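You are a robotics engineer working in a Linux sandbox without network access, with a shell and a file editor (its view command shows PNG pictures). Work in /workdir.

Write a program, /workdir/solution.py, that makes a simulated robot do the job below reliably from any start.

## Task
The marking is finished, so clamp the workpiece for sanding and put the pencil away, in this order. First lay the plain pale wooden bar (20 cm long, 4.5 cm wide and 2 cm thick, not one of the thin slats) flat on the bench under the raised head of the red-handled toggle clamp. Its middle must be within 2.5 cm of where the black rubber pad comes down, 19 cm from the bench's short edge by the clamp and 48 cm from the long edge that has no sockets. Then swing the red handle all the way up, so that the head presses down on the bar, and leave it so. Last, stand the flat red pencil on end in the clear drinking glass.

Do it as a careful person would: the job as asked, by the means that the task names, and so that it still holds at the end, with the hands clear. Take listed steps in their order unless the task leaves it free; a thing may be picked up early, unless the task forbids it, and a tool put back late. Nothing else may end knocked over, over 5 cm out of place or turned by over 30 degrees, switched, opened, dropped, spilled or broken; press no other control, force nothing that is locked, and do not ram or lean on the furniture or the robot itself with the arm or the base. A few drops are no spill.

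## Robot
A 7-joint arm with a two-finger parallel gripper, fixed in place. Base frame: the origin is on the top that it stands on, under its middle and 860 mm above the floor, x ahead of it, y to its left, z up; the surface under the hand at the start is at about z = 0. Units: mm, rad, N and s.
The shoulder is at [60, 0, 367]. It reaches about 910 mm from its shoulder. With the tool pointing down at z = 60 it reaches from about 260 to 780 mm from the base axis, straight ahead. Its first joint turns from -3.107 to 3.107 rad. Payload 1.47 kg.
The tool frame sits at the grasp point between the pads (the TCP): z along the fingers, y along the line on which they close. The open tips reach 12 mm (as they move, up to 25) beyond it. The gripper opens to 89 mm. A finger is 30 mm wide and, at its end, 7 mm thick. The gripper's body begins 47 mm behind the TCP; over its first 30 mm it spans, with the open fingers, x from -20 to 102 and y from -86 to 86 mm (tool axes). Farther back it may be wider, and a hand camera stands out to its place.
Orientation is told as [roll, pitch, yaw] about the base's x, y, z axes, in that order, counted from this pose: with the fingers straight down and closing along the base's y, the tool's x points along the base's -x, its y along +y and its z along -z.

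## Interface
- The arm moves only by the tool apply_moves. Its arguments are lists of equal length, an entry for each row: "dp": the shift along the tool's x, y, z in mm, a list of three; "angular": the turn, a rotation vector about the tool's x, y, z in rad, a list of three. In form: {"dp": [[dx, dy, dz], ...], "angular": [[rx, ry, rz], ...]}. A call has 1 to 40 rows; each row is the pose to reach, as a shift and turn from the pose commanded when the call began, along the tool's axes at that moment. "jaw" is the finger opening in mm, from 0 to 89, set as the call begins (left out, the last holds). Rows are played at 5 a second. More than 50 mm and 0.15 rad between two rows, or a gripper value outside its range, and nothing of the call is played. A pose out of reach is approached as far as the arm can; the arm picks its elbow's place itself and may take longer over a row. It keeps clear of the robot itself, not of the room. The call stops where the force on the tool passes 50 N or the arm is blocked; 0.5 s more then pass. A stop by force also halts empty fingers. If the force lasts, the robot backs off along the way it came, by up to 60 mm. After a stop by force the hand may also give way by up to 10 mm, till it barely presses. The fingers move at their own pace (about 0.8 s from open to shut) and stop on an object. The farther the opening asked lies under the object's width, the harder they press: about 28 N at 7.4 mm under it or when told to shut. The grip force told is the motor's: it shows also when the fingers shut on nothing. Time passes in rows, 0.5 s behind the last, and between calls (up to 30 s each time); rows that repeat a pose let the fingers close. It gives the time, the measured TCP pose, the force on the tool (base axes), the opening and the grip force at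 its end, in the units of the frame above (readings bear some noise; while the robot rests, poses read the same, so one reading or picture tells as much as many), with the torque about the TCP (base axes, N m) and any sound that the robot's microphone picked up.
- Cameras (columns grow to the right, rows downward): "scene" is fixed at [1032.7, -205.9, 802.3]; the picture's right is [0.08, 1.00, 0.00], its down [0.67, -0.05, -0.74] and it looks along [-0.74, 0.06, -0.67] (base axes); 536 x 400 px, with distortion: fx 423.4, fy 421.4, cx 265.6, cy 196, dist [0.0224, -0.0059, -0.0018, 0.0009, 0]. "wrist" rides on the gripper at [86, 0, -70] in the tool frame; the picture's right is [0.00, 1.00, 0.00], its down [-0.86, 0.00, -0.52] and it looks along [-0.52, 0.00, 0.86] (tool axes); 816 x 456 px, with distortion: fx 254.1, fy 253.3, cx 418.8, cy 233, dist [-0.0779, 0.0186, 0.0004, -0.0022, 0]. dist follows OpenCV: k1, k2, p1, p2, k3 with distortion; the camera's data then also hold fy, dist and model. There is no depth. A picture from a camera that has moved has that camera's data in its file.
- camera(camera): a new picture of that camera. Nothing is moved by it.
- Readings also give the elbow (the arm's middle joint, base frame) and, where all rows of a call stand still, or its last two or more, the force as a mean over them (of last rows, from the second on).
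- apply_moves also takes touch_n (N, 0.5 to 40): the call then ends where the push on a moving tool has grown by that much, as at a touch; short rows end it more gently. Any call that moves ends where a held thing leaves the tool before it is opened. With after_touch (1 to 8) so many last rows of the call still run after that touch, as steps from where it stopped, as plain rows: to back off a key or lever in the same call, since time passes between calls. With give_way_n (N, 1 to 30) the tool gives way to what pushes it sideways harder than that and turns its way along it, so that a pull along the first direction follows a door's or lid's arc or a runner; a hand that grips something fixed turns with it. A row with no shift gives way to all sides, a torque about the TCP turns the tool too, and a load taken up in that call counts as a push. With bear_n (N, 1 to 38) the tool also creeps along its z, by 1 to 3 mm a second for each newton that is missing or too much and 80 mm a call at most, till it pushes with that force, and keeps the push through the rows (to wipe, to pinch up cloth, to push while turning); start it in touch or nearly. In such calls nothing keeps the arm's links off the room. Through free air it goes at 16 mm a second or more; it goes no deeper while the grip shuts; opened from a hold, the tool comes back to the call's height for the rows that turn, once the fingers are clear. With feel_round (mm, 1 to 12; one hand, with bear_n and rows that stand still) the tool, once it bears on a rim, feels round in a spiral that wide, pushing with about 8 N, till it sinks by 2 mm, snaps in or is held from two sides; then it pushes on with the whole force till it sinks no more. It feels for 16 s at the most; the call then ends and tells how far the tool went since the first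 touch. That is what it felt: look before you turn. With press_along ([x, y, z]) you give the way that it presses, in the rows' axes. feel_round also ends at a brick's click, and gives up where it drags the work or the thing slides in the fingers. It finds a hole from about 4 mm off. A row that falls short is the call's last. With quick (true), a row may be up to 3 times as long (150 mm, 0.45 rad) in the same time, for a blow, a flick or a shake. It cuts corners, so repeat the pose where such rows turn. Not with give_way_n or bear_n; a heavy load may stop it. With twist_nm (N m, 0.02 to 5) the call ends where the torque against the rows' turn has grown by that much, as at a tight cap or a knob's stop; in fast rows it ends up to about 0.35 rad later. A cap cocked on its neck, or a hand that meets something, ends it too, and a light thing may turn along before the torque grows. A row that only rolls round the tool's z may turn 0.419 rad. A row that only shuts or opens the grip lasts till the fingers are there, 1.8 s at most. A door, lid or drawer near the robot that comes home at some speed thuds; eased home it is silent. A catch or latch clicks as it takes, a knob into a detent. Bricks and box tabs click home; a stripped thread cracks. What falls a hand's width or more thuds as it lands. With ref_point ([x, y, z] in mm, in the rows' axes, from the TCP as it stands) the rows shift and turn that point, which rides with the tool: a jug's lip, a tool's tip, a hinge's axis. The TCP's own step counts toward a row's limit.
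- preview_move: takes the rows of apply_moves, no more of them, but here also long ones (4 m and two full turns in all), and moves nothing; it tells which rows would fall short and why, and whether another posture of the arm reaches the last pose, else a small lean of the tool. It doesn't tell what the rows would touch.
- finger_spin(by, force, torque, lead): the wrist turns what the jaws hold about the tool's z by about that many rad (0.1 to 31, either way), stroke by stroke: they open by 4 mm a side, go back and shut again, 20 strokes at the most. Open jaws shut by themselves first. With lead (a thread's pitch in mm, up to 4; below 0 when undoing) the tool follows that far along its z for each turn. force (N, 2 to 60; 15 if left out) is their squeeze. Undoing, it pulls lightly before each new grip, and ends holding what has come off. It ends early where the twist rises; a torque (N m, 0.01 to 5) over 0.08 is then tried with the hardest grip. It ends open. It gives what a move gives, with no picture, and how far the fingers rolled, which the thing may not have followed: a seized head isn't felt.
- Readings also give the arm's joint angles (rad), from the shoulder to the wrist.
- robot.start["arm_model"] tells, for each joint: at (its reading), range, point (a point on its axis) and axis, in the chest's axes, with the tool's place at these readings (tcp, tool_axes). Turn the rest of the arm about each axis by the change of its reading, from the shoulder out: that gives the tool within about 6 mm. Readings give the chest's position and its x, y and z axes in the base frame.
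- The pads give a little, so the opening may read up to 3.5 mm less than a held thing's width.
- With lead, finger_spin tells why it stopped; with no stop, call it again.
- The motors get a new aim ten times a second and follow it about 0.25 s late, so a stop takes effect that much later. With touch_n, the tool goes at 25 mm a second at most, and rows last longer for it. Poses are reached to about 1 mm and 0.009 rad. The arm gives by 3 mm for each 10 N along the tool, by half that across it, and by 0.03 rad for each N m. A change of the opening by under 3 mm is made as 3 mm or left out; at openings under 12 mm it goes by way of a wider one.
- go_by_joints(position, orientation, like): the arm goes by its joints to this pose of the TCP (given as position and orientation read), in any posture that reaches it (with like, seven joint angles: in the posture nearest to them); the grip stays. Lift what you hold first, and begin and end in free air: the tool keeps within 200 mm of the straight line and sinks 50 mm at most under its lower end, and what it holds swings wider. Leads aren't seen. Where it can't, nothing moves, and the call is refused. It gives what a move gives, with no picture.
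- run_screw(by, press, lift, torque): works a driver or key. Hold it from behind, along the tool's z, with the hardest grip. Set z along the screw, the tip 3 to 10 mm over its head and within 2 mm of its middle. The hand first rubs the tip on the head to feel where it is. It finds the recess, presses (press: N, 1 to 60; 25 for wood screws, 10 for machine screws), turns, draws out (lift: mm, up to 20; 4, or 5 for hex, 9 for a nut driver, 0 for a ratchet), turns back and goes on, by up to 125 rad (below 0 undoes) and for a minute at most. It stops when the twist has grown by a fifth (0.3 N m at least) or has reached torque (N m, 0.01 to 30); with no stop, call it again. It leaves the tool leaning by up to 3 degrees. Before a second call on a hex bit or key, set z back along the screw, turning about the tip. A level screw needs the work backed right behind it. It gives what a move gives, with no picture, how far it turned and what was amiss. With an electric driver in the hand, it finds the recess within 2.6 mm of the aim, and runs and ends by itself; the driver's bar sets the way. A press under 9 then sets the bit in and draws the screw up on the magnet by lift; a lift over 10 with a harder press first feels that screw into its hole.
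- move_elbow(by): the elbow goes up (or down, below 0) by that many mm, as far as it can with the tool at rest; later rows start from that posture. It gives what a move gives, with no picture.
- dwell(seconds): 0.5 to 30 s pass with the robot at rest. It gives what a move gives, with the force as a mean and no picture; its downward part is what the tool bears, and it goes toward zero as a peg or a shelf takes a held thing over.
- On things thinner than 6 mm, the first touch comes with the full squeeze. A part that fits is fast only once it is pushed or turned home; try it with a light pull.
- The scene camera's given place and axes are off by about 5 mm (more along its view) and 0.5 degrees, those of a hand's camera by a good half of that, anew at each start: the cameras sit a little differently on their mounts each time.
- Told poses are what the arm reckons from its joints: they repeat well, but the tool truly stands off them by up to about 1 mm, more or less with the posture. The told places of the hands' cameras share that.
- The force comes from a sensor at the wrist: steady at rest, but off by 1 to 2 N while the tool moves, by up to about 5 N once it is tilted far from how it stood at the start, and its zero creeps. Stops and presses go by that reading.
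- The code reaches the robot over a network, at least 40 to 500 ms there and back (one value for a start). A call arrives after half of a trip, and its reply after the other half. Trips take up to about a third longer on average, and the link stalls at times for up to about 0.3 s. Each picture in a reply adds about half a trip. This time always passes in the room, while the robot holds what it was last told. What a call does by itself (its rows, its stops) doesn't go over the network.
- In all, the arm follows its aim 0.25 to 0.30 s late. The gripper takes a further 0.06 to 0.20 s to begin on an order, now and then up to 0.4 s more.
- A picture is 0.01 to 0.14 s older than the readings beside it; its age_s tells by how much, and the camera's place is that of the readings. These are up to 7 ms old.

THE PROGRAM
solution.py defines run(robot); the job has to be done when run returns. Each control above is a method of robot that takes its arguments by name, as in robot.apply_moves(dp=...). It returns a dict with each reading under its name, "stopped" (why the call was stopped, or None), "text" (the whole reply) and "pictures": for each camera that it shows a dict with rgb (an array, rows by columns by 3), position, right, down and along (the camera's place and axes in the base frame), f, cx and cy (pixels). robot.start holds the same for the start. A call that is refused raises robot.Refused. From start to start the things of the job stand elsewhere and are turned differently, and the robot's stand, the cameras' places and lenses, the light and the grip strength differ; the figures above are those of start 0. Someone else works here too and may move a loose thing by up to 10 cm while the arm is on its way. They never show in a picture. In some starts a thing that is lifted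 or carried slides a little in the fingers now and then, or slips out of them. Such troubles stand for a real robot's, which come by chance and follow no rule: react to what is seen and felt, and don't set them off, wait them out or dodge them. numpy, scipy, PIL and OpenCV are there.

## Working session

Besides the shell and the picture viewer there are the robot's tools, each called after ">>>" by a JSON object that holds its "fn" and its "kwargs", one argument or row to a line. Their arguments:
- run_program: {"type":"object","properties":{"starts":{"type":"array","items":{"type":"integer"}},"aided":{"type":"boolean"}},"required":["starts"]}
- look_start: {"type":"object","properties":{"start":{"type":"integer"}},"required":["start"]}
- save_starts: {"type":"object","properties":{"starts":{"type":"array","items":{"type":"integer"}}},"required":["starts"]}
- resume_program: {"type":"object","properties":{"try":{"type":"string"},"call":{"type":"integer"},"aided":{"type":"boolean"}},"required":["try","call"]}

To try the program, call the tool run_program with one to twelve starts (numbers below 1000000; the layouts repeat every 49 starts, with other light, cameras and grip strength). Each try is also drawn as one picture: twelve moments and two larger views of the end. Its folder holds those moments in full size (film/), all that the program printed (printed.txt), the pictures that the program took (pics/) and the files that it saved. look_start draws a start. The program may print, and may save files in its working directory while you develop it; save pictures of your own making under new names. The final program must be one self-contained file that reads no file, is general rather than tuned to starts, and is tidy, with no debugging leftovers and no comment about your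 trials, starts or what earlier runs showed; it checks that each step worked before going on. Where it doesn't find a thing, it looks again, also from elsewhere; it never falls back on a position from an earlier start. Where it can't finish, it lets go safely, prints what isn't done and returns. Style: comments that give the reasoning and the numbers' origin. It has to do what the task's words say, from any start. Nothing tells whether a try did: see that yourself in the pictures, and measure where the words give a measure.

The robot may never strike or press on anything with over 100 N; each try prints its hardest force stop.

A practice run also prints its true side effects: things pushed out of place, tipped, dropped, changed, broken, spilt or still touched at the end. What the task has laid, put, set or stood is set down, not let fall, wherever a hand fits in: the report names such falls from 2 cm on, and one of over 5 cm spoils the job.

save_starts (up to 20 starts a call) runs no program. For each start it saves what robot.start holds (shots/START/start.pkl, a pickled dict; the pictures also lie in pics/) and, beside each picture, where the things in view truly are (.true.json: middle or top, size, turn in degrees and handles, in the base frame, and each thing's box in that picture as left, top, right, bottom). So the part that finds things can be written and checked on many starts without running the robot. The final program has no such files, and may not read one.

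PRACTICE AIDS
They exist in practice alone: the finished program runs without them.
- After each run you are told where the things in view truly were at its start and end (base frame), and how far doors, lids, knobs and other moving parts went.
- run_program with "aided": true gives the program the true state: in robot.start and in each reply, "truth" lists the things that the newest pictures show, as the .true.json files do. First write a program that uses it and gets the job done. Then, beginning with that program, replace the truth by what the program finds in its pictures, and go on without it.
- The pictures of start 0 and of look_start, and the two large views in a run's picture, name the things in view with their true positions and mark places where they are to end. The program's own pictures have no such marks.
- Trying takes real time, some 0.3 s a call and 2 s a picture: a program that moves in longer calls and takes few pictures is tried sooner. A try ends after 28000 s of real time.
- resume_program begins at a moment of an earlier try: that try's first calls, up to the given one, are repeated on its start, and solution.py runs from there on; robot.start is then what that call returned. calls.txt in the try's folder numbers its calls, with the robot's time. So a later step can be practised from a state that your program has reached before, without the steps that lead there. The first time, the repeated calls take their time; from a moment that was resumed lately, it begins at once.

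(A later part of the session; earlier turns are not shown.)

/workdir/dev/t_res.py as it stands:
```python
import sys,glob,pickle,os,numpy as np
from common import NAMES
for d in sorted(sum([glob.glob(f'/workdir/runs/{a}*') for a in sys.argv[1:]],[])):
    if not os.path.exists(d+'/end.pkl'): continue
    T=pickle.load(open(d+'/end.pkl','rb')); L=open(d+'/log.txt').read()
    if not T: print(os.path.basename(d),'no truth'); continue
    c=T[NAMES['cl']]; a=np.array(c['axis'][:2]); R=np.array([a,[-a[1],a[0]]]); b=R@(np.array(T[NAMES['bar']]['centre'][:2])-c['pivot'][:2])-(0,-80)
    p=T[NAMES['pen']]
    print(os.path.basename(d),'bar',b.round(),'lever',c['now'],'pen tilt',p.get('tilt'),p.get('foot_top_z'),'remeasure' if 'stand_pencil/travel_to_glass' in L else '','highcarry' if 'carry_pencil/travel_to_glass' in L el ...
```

>>> {"fn": "run_program", "kwargs": {
  "starts": [347,51,100,153,206,259,312,365,418,471,524,573],
  "aided": true
}}

```text
start 347: the program ran to its end; ended at 413 s after 234 calls; force stops 0; side effects: none; picture: runs/025_start347/film.png
truly, at the start (base frame, mm): burnt-ended scribe strip middle [238.0, -402.0, 10.0], turned 180.0 degrees; toggle clamp lever middle [510.0, -453.0, 80.0], turned to -0.0 degrees (shut 0.0, open 55.0); carpenter pencil middle [442.0, -45.0, 4.0], turned -59.0 degrees; tumbler middle [57.0, -357.0, 46.0], turned -169.0 degrees; countertop template strip middle [80.0, -263.0, 3.0], turned 180.0 degrees; battery charger middle [330.0, -600.0, 24.0], turned 180.0 degrees; charger cord middle [181.0, -595.0, 12.0]
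truly, at the end (base frame, mm): burnt-ended scribe strip middle [512.0, -351.0, 9.0], turned -180.0 degrees; toggle clamp lever middle [510.0, -413.0, 83.0], turned to 54.1 degrees (shut 0.0, open 55.0); carpenter pencil middle [30.0, -349.0, 85.0], turned -14.0 degrees; tumbler middle [57.0, -357.0, 46.0], turned -169.0 degrees; charger cord middle [181.0, -595.0, 12.0]; battery charger middle [330.0, -600.0, 24.0], turned 180.0 degrees; countertop template strip middle [80.0, -263.0, 3.0], turned 180.0 degrees; glue gun switch middle [-46.0, -581.0, 211.0], slid to 0.0 (shut 0.0, open 12.0); outlet test button middle [144.0, -657.0, 68.0], slid to -0.0 (shut 0.0, open 3.0); outlet reset button middle [116.0, -657.0, 68.0], slid to -0.0 (shut 0.0, open 3.0); charger plug middle [130.0, -634.0, 38.0], turned 180.0 degrees; hot glue gun middle [-59.0, -562.0, 130.0], turned -160.0 degrees; battery pack middle [-60.0, -560.0, 25.0], turned -160.0 degrees; screwdriver bit middle [-66.0, -220.0, 19.0], turned to 0.0 degrees (shut 0.0, open 360.0)
truly, parts that move: toggle clamp lever turns from 0 (shut) to 55 (open) degrees: -0 at the start, -0 to 54.1 on the way, 54.1 at the end; glue gun switch slides from 0 (shut) to 12 (open) mm: 0 at the start, 0 to 0 on the way, 0 at the end; outlet test button slides from 0 (shut) to 3 (open) mm: -0 at the start, -0 to -0 on the way, -0 at the end; outlet reset button slides from 0 (shut) to 3 (open) mm: -0 at the start, -0 to -0 on the way, -0 at the end; screwdriver bit turns from 0 (shut) to 360 (open) degrees: 0 at the start, 0 to 0 on the way, 0 at the end; hot glue gun trigger turns from 0 (shut) to 18 (open) degrees: -0 at the start, -0 to -0 on the way, -0 at the end; left cleat screw slides from 0 (shut) to 17 (open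) mm: 0 at the start, 0 to 0 on the way, 0 at the end; screwdriver direction switch slides from 0 (shut) to 16 (open) mm: 8 at the start, 8 to 8 on the way, 8 at the end
lay_bar: stopped in row 6: the held thing left the tool; the commanded pose is now the measured one
lay_bar: stopped in row 3: the held thing left the tool; the commanded pose is now the measured one
stand_pencil: stopped in row 8: the held thing left the tool; the commanded pose is now the measured one
stand_pencil: stopped in row 1: the held thing left the tool; the commanded pose is now the measured one
stand_pencil: stopped in row 11: the held thing left the tool; the commanded pose is now the measured one
The job is done.
cpu 48

start 51: the program ran to its end; ended at 218 s after 110 calls; force stops 0; side effects: none; picture: runs/025_start51/film.png
truly, at the start (base frame, mm): burnt-ended scribe strip middle [313.0, -370.0, 10.0], turned 180.0 degrees; toggle clamp lever middle [760.0, -403.0, 80.0], turned to -0.0 degrees (shut 0.0, open 55.0); carpenter pencil middle [630.0, 25.0, 4.0], turned -138.0 degrees; tumbler middle [238.0, -104.0, 46.0], turned -57.0 degrees; countertop template strip middle [330.0, -269.0, 3.0], turned 180.0 degrees; screwdriver bit middle [184.0, -170.0, 19.0], turned to 0.0 degrees (shut 0.0, open 360.0)
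truly, at the end (base frame, mm): burnt-ended scribe strip middle [761.0, -300.0, 9.0], turned 0.0 degrees; toggle clamp lever middle [760.0, -363.0, 83.0], turned to 54.1 degrees (shut 0.0, open 55.0); carpenter pencil middle [218.0, -127.0, 84.0], turned -131.0 degrees; tumbler middle [238.0, -104.0, 46.0], turned -57.0 degrees; screwdriver bit middle [184.0, -170.0, 19.0], turned to 0.0 degrees (shut 0.0, open 360.0); screwdriver direction switch middle [117.0, -182.0, 42.0], slid to 8.0 (shut 0.0, open 16.0); countertop template strip middle [330.0, -269.0, 3.0], turned 180.0 degrees; push-start screwdriver middle [78.0, -193.0, 19.0], turned 7.0 degrees
truly, parts that move: toggle clamp lever turns from 0 (shut) to 55 (open) degrees: -0 at the start, -0 to 54.2 on the way, 54.1 at the end; screwdriver bit turns from 0 (shut) to 360 (open) degrees: 0 at the start, 0 to 0 on the way, 0 at the end; glue gun switch slides from 0 (shut) to 12 (open) mm: 0 at the start, 0 to 0 on the way, 0 at the end; hot glue gun trigger turns from 0 (shut) to 18 (open) degrees: -0 at the start, -0 to -0 on the way, -0 at the end; left cleat screw slides from 0 (shut) to 17 (open) mm: 0 at the start, 0 to 0 on the way, 0 at the end; screwdriver direction switch slides from 0 (shut) to 16 (open) mm: 8 at the start, 8 to 8 on the way, 8 at the end; outlet reset button slides from 0 (shut) to 3 (open) mm: -0 at the start, -0 to -0 on the way, -0 at the end; glue gun pack release button slides from 0 (shut) to 3 (open) mm: -0 at the start, -0 to -0 on the way, -0 at the end
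  #69 stand_pencil/measure_glass/look_down_on/begin/travel go_by_joints REFUSED it found no way there; nothing moved
  #71 stand_pencil/measure_glass/look_down_on/begin/travel go_by_joints REFUSED it found no way there; nothing moved
  #73 stand_pencil/measure_glass/look_down_on/begin/travel go_by_joints REFUSED it found no way there; nothing moved
The job is done.
cpu 22

start 100: the program ran to its end; ended at 204 s after 112 calls; force stops 0; side effects: none; picture: runs/025_start100/film.png
truly, at the start (base frame, mm): burnt-ended scribe strip middle [313.0, -370.0, 10.0], turned 180.0 degrees; fitter's bench top top [0.0, -260.0, 0.0], turned 180.0 degrees; toggle clamp lever middle [760.0, -403.0, 80.0], turned to -0.0 degrees (shut 0.0, open 55.0); carpenter pencil middle [630.0, 25.0, 4.0], turned -138.0 degrees; tumbler middle [238.0, -104.0, 46.0], turned -57.0 degrees; glue gun switch middle [204.0, -531.0, 211.0], slid to 0.0 (shut 0.0, open 12.0); hot glue gun trigger middle [181.0, -486.0, 146.0], turned to -0.0 degrees (shut 0.0, open 18.0); hot glue gun middle [191.0, -512.0, 130.0], turned -160.0 degrees; battery pack middle [-20.0, -490.0, 138.0], turned 180.0 degrees; sander pack release button middle [-20.0, -432.0, 128.0], slid to -0.0 (shut 0.0, open 3.0); battery pack middle [190.0, -510.0, 25.0], turned -160.0 degrees; left cleat screw middle [110.0, -309.0, 46.0], slid to 0.0 (shut 0.0, open 17.0); outlet reset button middle [366.0, -607.0, 68.0], slid to -0.0 (shut 0.0, open 3.0); bench drop cord middle [365.0, -674.0, 668.0]; outlet test button middle [394.0, -607.0, 68.0], slid to -0.0 (shut 0.0, open 3.0); palm sander middle [-51.0, -490.0, 62.0], turned 180.0 degrees
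truly, at the end (base frame, mm): burnt-ended scribe strip middle [759.0, -302.0, 9.0], turned 0.0 degrees; toggle clamp lever middle [760.0, -363.0, 83.0], turned to 54.1 degrees (shut 0.0, open 55.0); carpenter pencil middle [215.0, -125.0, 84.0], turned -138.0 degrees; tumbler middle [238.0, -104.0, 46.0], turned -57.0 degrees; screwdriver bit middle [184.0, -170.0, 19.0], turned to 0.0 degrees (shut 0.0, open 360.0); screwdriver direction switch middle [117.0, -182.0, 42.0], slid to 8.0 (shut 0.0, open 16.0); countertop template strip middle [330.0, -269.0, 3.0], turned 180.0 degrees; push-start screwdriver middle [78.0, -193.0, 19.0], turned 7.0 degrees
truly, parts that move: toggle clamp lever turns from 0 (shut) to 55 (open) degrees: -0 at the start, -0 to 54.1 on the way, 54.1 at the end; glue gun switch slides from 0 (shut) to 12 (open) mm: 0 at the start, 0 to 0 on the way, 0 at the end; hot glue gun trigger turns from 0 (shut) to 18 (open) degrees: -0 at the start, -0 to -0 on the way, -0 at the end; sander pack release button slides from 0 (shut) to 3 (open) mm: -0 at the start, -0 to -0 on the way, -0 at the end; left cleat screw slides from 0 (shut) to 17 (open) mm: 0 at the start, 0 to 0 on the way, 0 at the end; outlet reset button slides from 0 (shut) to 3 (open) mm: -0 at the start, -0 to -0 on the way, -0 at the end; outlet test button slides from 0 (shut) to 3 (open) mm: -0 at the start, -0 to -0 on the way, -0 at the end; screwdriver direction switch slides from 0 (shut) to 16 (open) mm: 8 at the start, 8 to 8 on the way, 8 at the end
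  #67 stand_pencil/measure_glass/look_down_on/begin/travel go_by_joints REFUSED it found no way there; nothing moved
  #69 stand_pencil/measure_glass/look_down_on/begin/travel go_by_joints REFUSED it found no way there; nothing moved
  #71 stand_pencil/measure_glass/look_down_on/begin/travel go_by_joints REFUSED it found no way there; nothing moved
  #73 stand_pencil/measure_glass/look_down_on/begin/travel go_by_joints REFUSED it found no way there; nothing moved
The job is done.
cpu 23

start 153: the program ran to its end; ended at 273 s after 146 calls; force stops 0; side effects: none; picture: runs/025_start153/film.png
truly, at the start (base frame, mm): burnt-ended scribe strip middle [457.0, 258.0, 10.0], turned -135.0 degrees; fitter's bench top top [184.0, -184.0, 0.0], turned -135.0 degrees; toggle clamp lever middle [822.0, 253.0, 80.0], turned to -0.0 degrees (shut 0.0, open 55.0); carpenter pencil middle [440.0, 426.0, 4.0], turned -29.0 degrees; tumbler middle [215.0, 184.0, 46.0], turned -134.0 degrees; countertop template strip middle [408.0, 59.0, 3.0], turned -135.0 degrees; screwdriver bit middle [250.0, 10.0, 19.0], turned to 0.0 degrees (shut 0.0, open 360.0); glue gun switch middle [520.0, -231.0, 211.0], slid to 0.0 (shut 0.0, open 12.0); hot glue gun trigger middle [471.0, -215.0, 146.0], turned to -0.0 degrees (shut 0.0, open 18.0); screwdriver direction switch middle [212.0, -46.0, 42.0], slid to 8.0 (shut 0.0, open 16.0); left cleat screw middle [296.0, -141.0, 46.0], slid to 0.0 (shut 0.0, open 17.0); hot glue gun middle [497.0, -227.0, 130.0], turned -115.0 degrees
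truly, at the end (base frame, mm): burnt-ended scribe strip middle [748.0, 325.0, 9.0], turned -135.0 degrees; fitter's bench top top [184.0, -184.0, 0.0], turned -135.0 degrees; toggle clamp lever middle [794.0, 281.0, 83.0], turned to 54.1 degrees (shut 0.0, open 55.0); carpenter pencil middle [186.0, 175.0, 84.0], turned 16.0 degrees; tumbler middle [215.0, 184.0, 46.0], turned -134.0 degrees; countertop template strip middle [408.0, 59.0, 3.0], turned -135.0 degrees; screwdriver bit middle [250.0, 10.0, 19.0], turned to 0.0 degrees (shut 0.0, open 360.0); screwdriver direction switch middle [212.0, -46.0, 42.0], slid to 8.0 (shut 0.0, open 16.0); left cleat screw middle [296.0, -141.0, 46.0], slid to 0.0 (shut 0.0, open 17.0); push-start screwdriver middle [191.0, -81.0, 19.0], turned 52.0 degrees; hot glue gun trigger middle [471.0, -215.0, 146.0], turned to -0.0 degrees (shut 0.0, open 18.0); glue gun switch middle [520.0, -231.0, 211.0], slid to 0.0 (shut 0.0, open 12.0); hot glue gun middle [497.0, -227.0, 130.0], turned -115.0 degrees
truly, parts that move: toggle clamp lever turns from 0 (shut) to 55 (open) degrees: -0 at the start, -0 to 54.2 on the way, 54.1 at the end; screwdriver bit turns from 0 (shut) to 360 (open) degrees: 0 at the start, 0 to 0 on the way, 0 at the end; glue gun switch slides from 0 (shut) to 12 (open) mm: 0 at the start, 0 to 0 on the way, 0 at the end; hot glue gun trigger turns from 0 (shut) to 18 (open) degrees: -0 at the start, -0 to -0 on the way, -0 at the end; screwdriver direction switch slides from 0 (shut) to 16 (open) mm: 8 at the start, 8 to 8 on the way, 8 at the end; left cleat screw slides from 0 (shut) to 17 (open) mm: 0 at the start, 0 to 0 on the way, 0 at the end; outlet reset button slides from 0 (shut) to 3 (open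) mm: -0 at the start, -0 to -0 on the way, -0 at the end; outlet test button slides from 0 (shut) to 3 (open) mm: -0 at the start, -0 to -0 on the way, -0 at the end
lay_bar: stopped in row 5: the held thing left the tool; the commanded pose is now the measured one
stand_pencil: stopped in row 23: the held thing left the tool; the commanded pose is now the measured one
The job is done.
cpu 35

start 206: the program ran to its end; ended at 226 s after 119 calls; force stops 0; side effects: none; picture: runs/025_start206/film.png
truly, at the start (base frame, mm): burnt-ended scribe strip middle [348.0, -10.0, 10.0], turned -45.0 degrees; toggle clamp lever middle [313.0, 256.0, 80.0], turned to -0.0 degrees (shut 0.0, open 55.0); carpenter pencil middle [245.0, -245.0, 4.0], turned 153.0 degrees; tumbler middle [532.0, -420.0, 46.0], turned -8.0 degrees; short drawer pull middle [358.0, 433.0, 10.0], turned 45.0 degrees; pull tray middle [353.0, 439.0, 20.0], turned 45.0 degrees; short drawer pull middle [387.0, 404.0, 10.0], turned 45.0 degrees; short drawer pull middle [331.0, 462.0, 10.0], turned 45.0 degrees
truly, at the end (base frame, mm): burnt-ended scribe strip middle [243.0, 182.0, 9.0], turned -45.0 degrees; fitter's bench top top [750.0, -382.0, 0.0], turned -45.0 degrees; toggle clamp lever middle [285.0, 228.0, 83.0], turned to 54.1 degrees (shut 0.0, open 55.0); carpenter pencil middle [562.0, -421.0, 84.0], turned 178.0 degrees; tumbler middle [532.0, -420.0, 46.0], turned -8.0 degrees; screwdriver bit middle [556.0, -315.0, 19.0], turned to 0.0 degrees (shut 0.0, open 360.0); screwdriver direction switch middle [612.0, -354.0, 42.0], slid to 8.0 (shut 0.0, open 16.0); push-start screwdriver middle [647.0, -374.0, 19.0], turned 142.0 degrees; left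 cleat screw middle [706.0, -269.0, 46.0], slid to 0.0 (shut 0.0, open 17.0); countertop template strip middle [576.0, -88.0, 3.0], turned -45.0 degrees; screwdriver cell middle [733.0, -430.0, 19.0], turned 147.0 degrees
truly, parts that move: toggle clamp lever turns from 0 (shut) to 55 (open) degrees: -0 at the start, -0 to 54.2 on the way, 54.1 at the end; outlet test button slides from 0 (shut) to 3 (open) mm: -0 at the start, -0 to -0 on the way, -0 at the end; glue gun switch slides from 0 (shut) to 12 (open) mm: 0 at the start, 0 to 0 on the way, 0 at the end; outlet reset button slides from 0 (shut) to 3 (open) mm: -0 at the start, -0 to -0 on the way, -0 at the end; hot glue gun trigger turns from 0 (shut) to 18 (open) degrees: -0 at the start, -0 to -0 on the way, -0 at the end; screwdriver bit turns from 0 (shut) to 360 (open) degrees: 0 at the start, 0 to 0 on the way, 0 at the end; screwdriver direction switch slides from 0 (shut) to 16 (open) mm: 8 at the start, 8 to 8 on the way, 8 at the end; left cleat screw slides from 0 (shut) to 17 (open) mm: 0 at the start, 0 to 0 on the way, 0 at the end
lay_bar: the bar isn't where it was
The job is done.
cpu 24

start 259: the program ran to its end; ended at 227 s after 128 calls; force stops 0; side effects: none; picture: runs/025_start259/film.png
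truly, at the start (base frame, mm): burnt-ended scribe strip middle [445.0, -111.0, 10.0], turned -90.0 degrees; fitter's bench top top [260.0, -750.0, 0.0], turned -90.0 degrees; toggle clamp lever middle [403.0, 10.0, 80.0], turned to -0.0 degrees (shut 0.0, open 55.0); carpenter pencil middle [196.0, -294.0, 4.0], turned 66.0 degrees; tumbler middle [10.0, -439.0, 46.0], turned -67.0 degrees; countertop template strip middle [327.0, -420.0, 3.0], turned -90.0 degrees; hot glue gun trigger middle [485.0, -569.0, 146.0], turned to -0.0 degrees (shut 0.0, open 18.0); hot glue gun middle [512.0, -559.0, 130.0], turned -70.0 degrees; screwdriver bit middle [170.0, -566.0, 19.0], turned to 0.0 degrees (shut 0.0, open 360.0); screwdriver direction switch middle [182.0, -633.0, 42.0], slid to 8.0 (shut 0.0, open 16.0); left cleat screw middle [309.0, -640.0, 46.0], slid to 0.0 (shut 0.0, open 17.0)
truly, at the end (base frame, mm): burnt-ended scribe strip middle [300.0, 8.0, 9.0], turned -90.0 degrees; toggle clamp lever middle [363.0, 10.0, 83.0], turned to 54.1 degrees (shut 0.0, open 55.0); carpenter pencil middle [-21.0, -440.0, 84.0], turned 0.0 degrees; tumbler middle [10.0, -439.0, 46.0], turned -67.0 degrees; screwdriver bit middle [170.0, -566.0, 19.0], turned to 0.0 degrees (shut 0.0, open 360.0); screwdriver direction switch middle [182.0, -633.0, 42.0], slid to 8.0 (shut 0.0, open 16.0); countertop template strip middle [327.0, -420.0, 3.0], turned -90.0 degrees; push-start screwdriver middle [193.0, -672.0, 19.0], turned 97.0 degrees
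truly, parts that move: toggle clamp lever turns from 0 (shut) to 55 (open) degrees: -0 at the start, -0 to 54.2 on the way, 54.1 at the end; hot glue gun trigger turns from 0 (shut) to 18 (open) degrees: -0 at the start, -0 to -0 on the way, -0 at the end; screwdriver bit turns from 0 (shut) to 360 (open) degrees: 0 at the start, 0 to 0 on the way, 0 at the end; screwdriver direction switch slides from 0 (shut) to 16 (open) mm: 8 at the start, 8 to 8 on the way, 8 at the end; left cleat screw slides from 0 (shut) to 17 (open) mm: 0 at the start, 0 to 0 on the way, 0 at the end; outlet test button slides from 0 (shut) to 3 (open) mm: -0 at the start, -0 to -0 on the way, -0 at the end; glue gun switch slides from 0 (shut) to 12 (open) mm: 0 at the start, 0 to 0 on the way, 0 at the end; outlet reset button slides from 0 (shut) to 3 (open) mm: -0 at the start, -0 to -0 on the way, -0 at the end
The job is done.
cpu 27

start 312: the program ran to its end; ended at 384 s after 229 calls; force stops 0; side effects: none; picture: runs/025_start312/film.png
truly, at the start (base frame, mm): burnt-ended scribe strip middle [328.0, 116.0, 10.0], turned -45.0 degrees; toggle clamp lever middle [313.0, 256.0, 80.0], turned to -0.0 degrees (shut 0.0, open 55.0); carpenter pencil middle [222.0, -225.0, 4.0], turned 171.0 degrees; tumbler middle [434.0, -269.0, 46.0], turned 56.0 degrees; pull tray middle [353.0, 439.0, 20.0], turned 45.0 degrees; short drawer pull middle [358.0, 433.0, 10.0], turned 45.0 degrees; short drawer pull middle [331.0, 462.0, 10.0], turned 45.0 degrees; short drawer pull middle [387.0, 404.0, 10.0], turned 45.0 degrees
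truly, at the end (base frame, mm): burnt-ended scribe strip middle [242.0, 183.0, 9.0], turned -45.0 degrees; fitter's bench top top [750.0, -382.0, 0.0], turned -45.0 degrees; toggle clamp lever middle [285.0, 228.0, 83.0], turned to 54.1 degrees (shut 0.0, open 55.0); carpenter pencil middle [433.0, -300.0, 84.0], turned 92.0 degrees; tumbler middle [434.0, -269.0, 46.0], turned 56.0 degrees; countertop template strip middle [506.0, -159.0, 3.0], turned -45.0 degrees; screwdriver bit middle [556.0, -315.0, 19.0], turned to 0.0 degrees (shut 0.0, open 360.0); screwdriver direction switch middle [612.0, -354.0, 42.0], slid to 8.0 (shut 0.0, open 16.0); left cleat screw middle [706.0, -269.0, 46.0], slid to 0.0 (shut 0.0, open 17.0); hot glue gun trigger middle [781.0, -94.0, 146.0], turned to -0.0 degrees (shut 0.0, open 18.0); push-start screwdriver middle [647.0, -374.0, 19.0], turned 142.0 degrees
truly, parts that move: toggle clamp lever turns from 0 (shut) to 55 (open) degrees: -0 at the start, -0 to 54.2 on the way, 54.1 at the end; outlet test button slides from 0 (shut) to 3 (open) mm: -0 at the start, -0 to -0 on the way, -0 at the end; hot glue gun trigger turns from 0 (shut) to 18 (open) degrees: -0 at the start, -0 to -0 on the way, -0 at the end; outlet reset button slides from 0 (shut) to 3 (open) mm: -0 at the start, -0 to -0 on the way, -0 at the end; screwdriver bit turns from 0 (shut) to 360 (open) degrees: 0 at the start, 0 to 0 on the way, 0 at the end; screwdriver direction switch slides from 0 (shut) to 16 (open) mm: 8 at the start, 8 to 8 on the way, 8 at the end; left cleat screw slides from 0 (shut) to 17 (open) mm: 0 at the start, 0 to 0 on the way, 0 at the end; middle cleat screw slides from 0 (shut) to 17 (open) mm: 0 at the start, 0 to 0 on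 the way, 0 at the end
lay_bar: the bar isn't where it was
lay_bar: stopped in row 5: the held thing left the tool; the commanded pose is now the measured one
stand_pencil: stopped in row 14: the held thing left the tool; the commanded pose is now the measured one
stand_pencil: stopped in row 18: the held thing left the tool; the commanded pose is now the measured one
stand_pencil: stopped in row 40: the held thing left the tool; the commanded pose is now the measured one
The job is done.
cpu 41

start 365: the program ran to its end; ended at 186 s after 102 calls; force stops 0; side effects: none; picture: runs/025_start365/film.png
truly, at the start (base frame, mm): burnt-ended scribe strip middle [342.0, 29.0, 10.0], turned -45.0 degrees; fitter's bench top top [785.0, -346.0, 0.0], turned -45.0 degrees; toggle clamp lever middle [348.0, 292.0, 80.0], turned to -0.0 degrees (shut 0.0, open 55.0); carpenter pencil middle [404.0, 116.0, 4.0], turned 67.0 degrees; tumbler middle [577.0, -424.0, 46.0], turned -171.0 degrees; battery charger middle [580.0, 269.0, 24.0], turned -45.0 degrees; charger cord middle [681.0, 160.0, 12.0]; outlet test button middle [751.0, 177.0, 68.0], slid to -0.0 (shut 0.0, open 3.0); countertop template strip middle [570.0, -95.0, 3.0], turned -45.0 degrees; short drawer pull middle [423.0, 439.0, 10.0], turned 45.0 degrees; outlet reset button middle [771.0, 157.0, 68.0], slid to -0.0 (shut 0.0, open 3.0); charger plug middle [745.0, 151.0, 38.0], turned -45.0 degrees; glue gun switch middle [832.0, -10.0, 211.0], slid to 0.0 (shut 0.0, open 12.0); short drawer pull middle [394.0, 469.0, 10.0], turned 45.0 degrees
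truly, at the end (base frame, mm): burnt-ended scribe strip middle [276.0, 218.0, 9.0], turned -44.0 degrees; fitter's bench top top [785.0, -346.0, 0.0], turned -45.0 degrees; toggle clamp lever middle [320.0, 263.0, 83.0], turned to 54.1 degrees (shut 0.0, open 55.0); carpenter pencil middle [597.0, -447.0, 84.0], turned -49.0 degrees; tumbler middle [577.0, -424.0, 46.0], turned -171.0 degrees; screwdriver bit middle [591.0, -280.0, 19.0], turned to 0.0 degrees (shut 0.0, open 360.0); screwdriver direction switch middle [647.0, -319.0, 42.0], slid to 8.0 (shut 0.0, open 16.0); countertop template strip middle [570.0, -95.0, 3.0], turned -45.0 degrees; push-start screwdriver middle [682.0, -339.0, 19.0], turned 142.0 degrees; left cleat screw middle [742.0, -234.0, 46.0], slid to 0.0 (shut 0.0, open 17.0); screwdriver cell middle [768.0, -395.0, 19.0], turned 147.0 degrees; middle cleat screw middle [817.0, -315.0, 46.0], slid to 0.0 (shut 0.0, open 17.0); hot glue gun trigger middle [816.0, -59.0, 146.0], turned to -0.0 degrees (shut 0.0, open 18.0); island cleat middle [817.0, -315.0, 19.0], turned -47.0 degrees; glue gun switch middle [832.0, -10.0, 211.0], slid to 0.0 (shut 0.0, open 12.0); hot glue gun middle [828.0, -33.0, 130.0], turned -25.0 degrees
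truly, parts that move: toggle clamp lever turns from 0 (shut) to 55 (open) degrees: -0 at the start, -0 to 54.2 on the way, 54.1 at the end; outlet test button slides from 0 (shut) to 3 (open) mm: -0 at the start, -0 to -0 on the way, -0 at the end; outlet reset button slides from 0 (shut) to 3 (open) mm: -0 at the start, -0 to -0 on the way, -0 at the end; glue gun switch slides from 0 (shut) to 12 (open) mm: 0 at the start, 0 to 0 on the way, 0 at the end; hot glue gun trigger turns from 0 (shut) to 18 (open) degrees: -0 at the start, -0 to -0 on the way, -0 at the end; screwdriver bit turns from 0 (shut) to 360 (open) degrees: 0 at the start, 0 to 0 on the way, 0 at the end; screwdriver direction switch slides from 0 (shut) to 16 (open) mm: 8 at the start, 8 to 8 on the way, 8 at the end; left cleat screw slides from 0 (shut) to 17 (open) mm: 0 at the start, 0 to 0 on the way, 0 at the end
The job is done.
cpu 25

start 418: the program ran to its end; ended at 270 s after 133 calls; force stops 0; side effects: none; picture: runs/025_start418/film.png
truly, at the start (base frame, mm): burnt-ended scribe strip middle [293.0, -93.0, 10.0], turned -45.0 degrees; toggle clamp lever middle [313.0, 256.0, 80.0], turned to -0.0 degrees (shut 0.0, open 55.0); carpenter pencil middle [187.0, -343.0, 4.0], turned -106.0 degrees; tumbler middle [555.0, -428.0, 46.0], turned -117.0 degrees; short drawer pull middle [387.0, 404.0, 10.0], turned 45.0 degrees; short drawer pull middle [358.0, 433.0, 10.0], turned 45.0 degrees; pull tray middle [353.0, 439.0, 20.0], turned 45.0 degrees; short drawer pull middle [331.0, 462.0, 10.0], turned 45.0 degrees; battery charger middle [544.0, 234.0, 24.0], turned -45.0 degrees
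truly, at the end (base frame, mm): burnt-ended scribe strip middle [243.0, 183.0, 9.0], turned -45.0 degrees; toggle clamp lever middle [285.0, 228.0, 83.0], turned to 54.1 degrees (shut 0.0, open 55.0); carpenter pencil middle [571.0, -454.0, 84.0], turned -58.0 degrees; tumbler middle [555.0, -428.0, 46.0], turned -117.0 degrees; screwdriver bit middle [556.0, -315.0, 19.0], turned to 0.0 degrees (shut 0.0, open 360.0); screwdriver direction switch middle [612.0, -354.0, 42.0], slid to 8.0 (shut 0.0, open 16.0); countertop template strip middle [507.0, -157.0, 3.0], turned -45.0 degrees; push-start screwdriver middle [647.0, -374.0, 19.0], turned 142.0 degrees; left cleat screw middle [706.0, -269.0, 46.0], slid to 0.0 (shut 0.0, open 17.0); hot glue gun trigger middle [781.0, -94.0, 146.0], turned to -0.0 degrees (shut 0.0, open 18.0); glue gun switch middle [797.0, -45.0, 211.0], slid to 0.0 (shut 0.0, open 12.0); island cleat middle [781.0, -350.0, 19.0], turned -47.0 degrees; hot glue gun middle [793.0, -68.0, 130.0], turned -25.0 degrees
truly, parts that move: toggle clamp lever turns from 0 (shut) to 55 (open) degrees: -0 at the start, -0 to 54.2 on the way, 54.1 at the end; outlet test button slides from 0 (shut) to 3 (open) mm: -0 at the start, -0 to -0 on the way, -0 at the end; glue gun switch slides from 0 (shut) to 12 (open) mm: 0 at the start, 0 to 0 on the way, 0 at the end; outlet reset button slides from 0 (shut) to 3 (open) mm: -0 at the start, -0 to -0 on the way, -0 at the end; hot glue gun trigger turns from 0 (shut) to 18 (open) degrees: -0 at the start, -0 to -0 on the way, -0 at the end; screwdriver bit turns from 0 (shut) to 360 (open) degrees: 0 at the start, 0 to 0 on the way, 0 at the end; screwdriver direction switch slides from 0 (shut) to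 16 (open) mm: 8 at the start, 8 to 8 on the way, 8 at the end; left cleat screw slides from 0 (shut) to 17 (open) mm: 0 at the start, 0 to 0 on the way, 0 at the end
stand_pencil: stopped in row 9: the held thing left the tool; the commanded pose is now the measured one
The job is done.
cpu 27

start 471: the program ran to its end; ended at 307 s after 159 calls; force stops 0; side effects: none; picture: runs/025_start471/film.png
truly, at the start (base frame, mm): burnt-ended scribe strip middle [370.0, 94.0, 10.0], turned 135.0 degrees; toggle clamp lever middle [182.0, -327.0, 80.0], turned to -0.0 degrees (shut 0.0, open 55.0); carpenter pencil middle [284.0, 264.0, 4.0], turned -160.0 degrees; tumbler middle [93.0, 469.0, 46.0], turned -178.0 degrees
truly, at the end (base frame, mm): burnt-ended scribe strip middle [254.0, -255.0, 9.0], turned 135.0 degrees; toggle clamp lever middle [210.0, -299.0, 83.0], turned to 54.0 degrees (shut 0.0, open 55.0); carpenter pencil middle [99.0, 498.0, 84.0], turned -102.0 degrees; tumbler middle [93.0, 469.0, 46.0], turned -178.0 degrees; countertop template strip middle [109.0, 208.0, 3.0], turned 135.0 degrees; screwdriver bit middle [-61.0, 245.0, 19.0], turned to 0.0 degrees (shut 0.0, open 360.0); screwdriver direction switch middle [-117.0, 283.0, 42.0], slid to 8.0 (shut 0.0, open 16.0); push-start screwdriver middle [-152.0, 304.0, 19.0], turned -38.0 degrees; left cleat screw middle [-211.0, 199.0, 46.0], slid to 0.0 (shut 0.0, open 17.0); screwdriver cell middle [-237.0, 359.0, 19.0], turned -33.0 degrees
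truly, parts that move: toggle clamp lever turns from 0 (shut) to 55 (open) degrees: -0 at the start, -0 to 54.1 on the way, 54 at the end; screwdriver bit turns from 0 (shut) to 360 (open) degrees: 0 at the start, 0 to 0 on the way, 0 at the end; screwdriver direction switch slides from 0 (shut) to 16 (open) mm: 8 at the start, 8 to 8 on the way, 8 at the end; left cleat screw slides from 0 (shut) to 17 (open) mm: 0 at the start, 0 to 0 on the way, 0 at the end; middle cleat screw slides from 0 (shut) to 17 (open) mm: 0 at the start, 0 to 0 on the way, 0 at the end; cordless drill trigger turns from 0 (shut) to 18 (open) degrees: -0 at the start, -0 to -0 on the way, -0 at the end; drill chuck turns from 0 (shut) to 360 (open) degrees: -0 at the start, -0 to -0 on the way, -0 at the end
lay_bar: stopped in row 24: the force on the tool changed by as much as was asked; the commanded pose now lies on the row's line, as far along as the tool got
stand_pencil: the fingers didn't close on the pencil as planned
The job is done.
cpu 27

start 524: the program ran to its end; ended at 370 s after 213 calls; force stops 0; side effects: none; picture: runs/025_start524/film.png
truly, at the start (base frame, mm): burnt-ended scribe strip middle [404.0, 57.0, 10.0], turned 135.0 degrees; fitter's bench top top [-255.0, 382.0, 0.0], turned 135.0 degrees; toggle clamp lever middle [182.0, -256.0, 80.0], turned to -0.0 degrees (shut 0.0, open 55.0); carpenter pencil middle [322.0, 226.0, 4.0], turned -164.0 degrees; tumbler middle [81.0, 482.0, 46.0], turned 75.0 degrees
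truly, at the end (base frame, mm): burnt-ended scribe strip middle [255.0, -185.0, 9.0], turned 135.0 degrees; fitter's bench top top [-255.0, 382.0, 0.0], turned 135.0 degrees; toggle clamp lever middle [210.0, -228.0, 83.0], turned to 54.1 degrees (shut 0.0, open 55.0); carpenter pencil middle [76.0, 497.0, 72.0], turned -73.0 degrees; tumbler middle [81.0, 482.0, 46.0], turned 75.0 degrees; countertop template strip middle [150.0, 320.0, 3.0], turned 135.0 degrees; screwdriver bit middle [-61.0, 315.0, 19.0], turned to 0.0 degrees (shut 0.0, open 360.0); screwdriver direction switch middle [-117.0, 354.0, 42.0], slid to 8.0 (shut 0.0, open 16.0); push-start screwdriver middle [-152.0, 375.0, 19.0], turned -38.0 degrees
truly, parts that move: toggle clamp lever turns from 0 (shut) to 55 (open) degrees: -0 at the start, -0 to 54.1 on the way, 54.1 at the end; screwdriver bit turns from 0 (shut) to 360 (open) degrees: 0 at the start, 0 to 0 on the way, 0 at the end; screwdriver direction switch slides from 0 (shut) to 16 (open) mm: 8 at the start, 8 to 8 on the way, 8 at the end; middle cleat screw slides from 0 (shut) to 17 (open) mm: 0 at the start, 0 to 0 on the way, 0 at the end; left cleat screw slides from 0 (shut) to 17 (open) mm: 0 at the start, 0 to 0 on the way, 0 at the end; outlet reset button slides from 0 (shut) to 3 (open) mm: -0 at the start, -0 to -0 on the way, -0 at the end; drill chuck turns from 0 (shut) to 360 (open) degrees: -0 at the start, -0 to -0 on the way, -0 at the end
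lay_bar: the bar isn't where it was
lay_bar: stopped in row 1: the held thing left the tool; the commanded pose is now the measured one
stand_pencil: stopped in row 24: the held thing left the tool; the commanded pose is now the measured one
stand_pencil: stopped in row 11: the held thing left the tool; the commanded pose is now the measured one
The job is done.
cpu 40

start 573: the program ran to its end; ended at 222 s after 124 calls; force stops 0; side effects: none; picture: runs/025_start573/film.png
truly, at the start (base frame, mm): burnt-ended scribe strip middle [404.0, 57.0, 10.0], turned 135.0 degrees; fitter's bench top top [-255.0, 382.0, 0.0], turned 135.0 degrees; toggle clamp lever middle [182.0, -256.0, 80.0], turned to -0.0 degrees (shut 0.0, open 55.0); carpenter pencil middle [322.0, 226.0, 4.0], turned -164.0 degrees; tumbler middle [81.0, 482.0, 46.0], turned 75.0 degrees
truly, at the end (base frame, mm): burnt-ended scribe strip middle [256.0, -185.0, 9.0], turned 135.0 degrees; toggle clamp lever middle [210.0, -228.0, 83.0], turned to 54.1 degrees (shut 0.0, open 55.0); carpenter pencil middle [90.0, 511.0, 84.0], turned -108.0 degrees; tumbler middle [81.0, 482.0, 46.0], turned 75.0 degrees; countertop template strip middle [150.0, 320.0, 3.0], turned 135.0 degrees; screwdriver bit middle [-61.0, 315.0, 19.0], turned to 0.0 degrees (shut 0.0, open 360.0); screwdriver direction switch middle [-117.0, 354.0, 42.0], slid to 8.0 (shut 0.0, open 16.0); push-start screwdriver middle [-152.0, 375.0, 19.0], turned -38.0 degrees; left cleat screw middle [-211.0, 270.0, 46.0], slid to 0.0 (shut 0.0, open 17.0)
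truly, parts that move: toggle clamp lever turns from 0 (shut) to 55 (open) degrees: -0 at the start, -0 to 54.1 on the way, 54.1 at the end; screwdriver bit turns from 0 (shut) to 360 (open) degrees: 0 at the start, 0 to 0 on the way, 0 at the end; middle cleat screw slides from 0 (shut) to 17 (open) mm: 0 at the start, 0 to 0 on the way, 0 at the end; left cleat screw slides from 0 (shut) to 17 (open) mm: 0 at the start, 0 to 0 on the way, 0 at the end; cordless drill trigger turns from 0 (shut) to 18 (open) degrees: -0 at the start, -0 to -0 on the way, -0 at the end; screwdriver direction switch slides from 0 (shut) to 16 (open) mm: 8 at the start, 8 to 8 on the way, 8 at the end
lay_bar: the bar isn't where it was
The job is done.
cpu 24
```

```bash
cd /workdir; OMP_NUM_THREADS=1 python dev/t_res.py 025; tail -32 runs/025_start524/log.txt | cut -c1-230
```

```text
025_start100 bar [1. 2.] lever 54.1 pen tilt 80 [12.0, 156.0]   surveys 5 preview 0
025_start153 bar [ 1. -1.] lever 54.1 pen tilt 102 [12.0, 155.0]   surveys 5 preview 0
025_start206 bar [ 4. -0.] lever 54.1 pen tilt 80 [12.0, 156.0]   surveys 5 preview 0
025_start259 bar [2. 0.] lever 54.1 pen tilt 79 [12.0, 156.0]   surveys 5 preview 0
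025_start312 bar [ 2. -0.] lever 54.1 pen tilt 100 [12.0, 156.0]   surveys 5 preview 0
025_start347 bar [-2.  1.] lever 54.1 pen tilt 90 [12.0, 157.0]   surveys 5 preview 0
025_start365 bar [ 1. -1.] lever 54.1 pen tilt 81 [12.0, 156.0]   surveys 5 preview 0
025_start418 bar [3. 0.] lever 54.1 pen tilt 79 [12.0, 156.0]   surveys 5 preview 0
025_start471 bar [0. 0.] lever 54.0 pen tilt 79 [12.0, 156.0]   surveys 5 preview 0
025_start51 bar [-1.  0.] lever 54.1 pen tilt 78 [12.0, 156.0]   surveys 5 preview 0
025_start524 bar [-1.  0.] lever 54.1 pen tilt 52 [12.0, 131.0]   surveys 5 preview 6
025_start573 bar [-2. -0.] lever 54.1 pen tilt 80 [12.0, 156.0]   surveys 5 preview 0
  #182 stand_pencil/take_pencil/pick apply t=316.1 p=[243.4, 409.2, 72.9] F=[-0.8, -0.3, -0.7] w=34.1 q=[0.7, 1.0, 0.5, 1.4, -0.1, 1.5, -2.7]  
  #183 stand_pencil/take_pencil/pick/look PIC v039 wrist
  #184 stand_pencil/take_pencil/pick apply t=317.6 p=[243.0, 407.9, 55.7] F=[-0.5, -0.8, -1.1] w=34.1 q=[0.7, 1.0, 0.5, 1.5, -0.1, 1.5, -2.7]  
  #185 stand_pencil/take_pencil/pick/feel_down apply t=321.6 p=[243.1, 408.6, 28.4] F=[-0.6, -0.6, 0.3] w=34.1 q=[0.7, 1.1, 0.4, 1.4, -0.1, 1.4, -2.7]  stopped in row 16: the force on the tool changed by as much as was ask
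  #186 stand_pencil/take_pencil/pick apply t=322.5 p=[243.2, 408.1, 29.8] F=[-0.3, -0.3, -0.5] w=34.1 q=[0.7, 1.1, 0.4, 1.4, -0.1, 1.4, -2.7]  
  #187 stand_pencil/take_pencil/pick/set_jaw apply t=324.0 p=[243.2, 408.1, 29.7] F=[-0.3, -0.3, -0.7] w=13.9 q=[0.7, 1.1, 0.4, 1.4, -0.1, 1.4, -2.7]  
  #188 stand_pencil/take_pencil/pick/look PIC v040 wrist
  #189 stand_pencil/carry_pencil/best_from_here/<genexpr>/reaches PREVIEW would fall short: row 19, 20, 21, 22, 23, 24, 25, 26 (row 19: joint 7 at its end (1 is at the shoulder); short by 7.0 mm and 1.815 rad; another posture of t
  #190 stand_pencil/carry_pencil/best_from_here/<genexpr>/reaches PREVIEW would fall short: row 17, 18, 19, 20, 21, 22, 23, 24 (row 17: joint 7 at its end (1 is at the shoulder); short by 4.0 mm and 1.815 rad; another posture of t
  #191 stand_pencil/carry_pencil/best_from_here/<genexpr>/reaches PREVIEW would fall short: row 19, 20, 21, 22, 23, 24, 25, 26, 27, 28, 29, 30, 31 (row 19: joint 2, 7 at its end (1 is at the shoulder); short by 5.0 mm and 1.676 ra
  #192 stand_pencil/carry_pencil/best_from_here/<genexpr>/reaches PREVIEW would fall short: row 17, 18, 19, 20, 21, 22, 23, 24 (row 17: joint 7 at its end (1 is at the shoulder); short by 4.0 mm and 1.815 rad; another posture of t
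  #193 stand_pencil/carry_pencil/best_from_here/<genexpr>/reaches PREVIEW would fall short: row 15, 16, 17, 18, 19, 20, 21, 22, 23, 24, 25, 26 (row 15: joint 2, 7 at its end (1 is at the shoulder); short by 3.0 mm and 1.885 rad; a
  #194 stand_pencil/carry_pencil/best_from_here/<genexpr>/reaches PREVIEW would fall short: row 17, 18, 19, 20, 21, 22, 23, 24, 25, 26, 27, 28 (row 17: joint 2, 7 at its end (1 is at the shoulder); short by 5.0 mm and 1.833 rad; a
  #196 stand_pencil/carry_pencil apply t=329.6 p=[242.6, 407.5, 49.8] F=[-0.8, -0.3, -1.0] w=13.9 q=[0.7, 1.0, 0.4, 1.5, -0.1, 1.5, -2.7]  
  #197 stand_pencil/carry_pencil apply t=338.3 p=[103.2, 400.0, 226.8] F=[-0.5, -0.2, -0.9] w=13.9 q=[-0.6, 0.8, 1.6, 2.7, -1.7, 0.3, -2.5]  
  #198 stand_pencil/carry_pencil apply t=339.2 p=[102.7, 399.7, 244.0] F=[-0.8, -0.1, -0.8] w=13.9 q=[-0.6, 0.8, 1.7, 2.8, -1.6, 0.3, -2.6]  
  #199 stand_pencil/look PIC v041 wrist
  #200 stand_pencil/lower_pencil apply t=342.2 p=[82.9, 476.4, 259.1] F=[-0.6, -0.2, -0.3] w=13.9 q=[-0.3, 0.8, 1.6, 2.5, -1.5, 0.3, -2.5]  
  #201 stand_pencil/lower_pencil/look PIC v042 wrist
  #202 stand_pencil/lower_pencil apply t=343.6 p=[81.0, 476.8, 260.1] F=[-0.7, -0.1, -0.5] w=13.9 q=[-0.3, 0.8, 1.6, 2.5, -1.5, 0.3, -2.5]  
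  #203 stand_pencil/lower_pencil/feel_down apply t=352.3 p=[81.9, 476.2, 180.5] F=[-0.6, 0.0, -0.1] w=13.9 q=[-0.0, 0.9, 1.3, 2.4, -2.0, 0.3, -2.1]  
  #204 stand_pencil/lower_pencil/feel_down apply t=354.4 p=[80.4, 476.9, 167.0] F=[-0.7, -0.2, -0.4] w=13.9 q=[-0.0, 0.9, 1.3, 2.4, -2.1, 0.4, -2.1]  
  #205 stand_pencil/lower_pencil apply t=356.3 p=[79.2, 487.9, 167.3] F=[-0.8, -0.3, -0.5] w=13.9 q=[0.0, 0.9, 1.3, 2.4, -2.0, 0.4, -2.1]  
  #206 stand_pencil/lower_pencil/feel_down apply t=360.1 p=[79.0, 488.0, 141.3] F=[-0.5, -0.2, 0.1] w=13.9 q=[0.1, 1.0, 1.2, 2.4, -2.2, 0.4, -2.1]  stopped in row 16: the force on the tool changed by as much as was ask
  #207 stand_pencil/set_jaw apply t=361.6 p=[79.0, 488.0, 141.3] F=[-0.4, -0.1, -0.2] w=34.1 q=[0.1, 1.0, 1.2, 2.4, -2.2, 0.4, -2.1]  
  #208 stand_pencil apply t=364.3 p=[89.9, 445.3, 195.5] F=[-0.6, 0.0, -0.5] w=34.1 q=[-0.2, 0.8, 1.4, 2.5, -2.0, 0.2, -2.1]  
  #209 stand_pencil/look PIC v043 wrist
  #210 stand_pencil/look_down_on/begin/travel go_by t=366.7 p=[200.6, 356.5, 100.2] F=[-1.0, 0.1, -0.3] w=34.1 q=[0.2, 0.4, 0.9, 2.6, -1.2, 0.5, -2.0]  
  #211 stand_pencil/look_down_on/begin/travel go_by t=368.4 p=[258.1, 297.0, 172.8] F=[-0.1, 0.4, -0.7] w=34.1 q=[0.6, -0.0, 0.5, 2.6, -0.4, 0.7, -1.9]  
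  #212 stand_pencil/look_down_on/begin/travel go_by t=370.2 p=[169.5, 324.3, 290.4] F=[-0.8, -0.2, -0.2] w=34.1 q=[1.1, -0.4, 0.0, 2.6, 0.3, 1.0, -1.7]  
  #213 stand_pencil/look_down_on/look PIC v044 wrist
The job is done.
```

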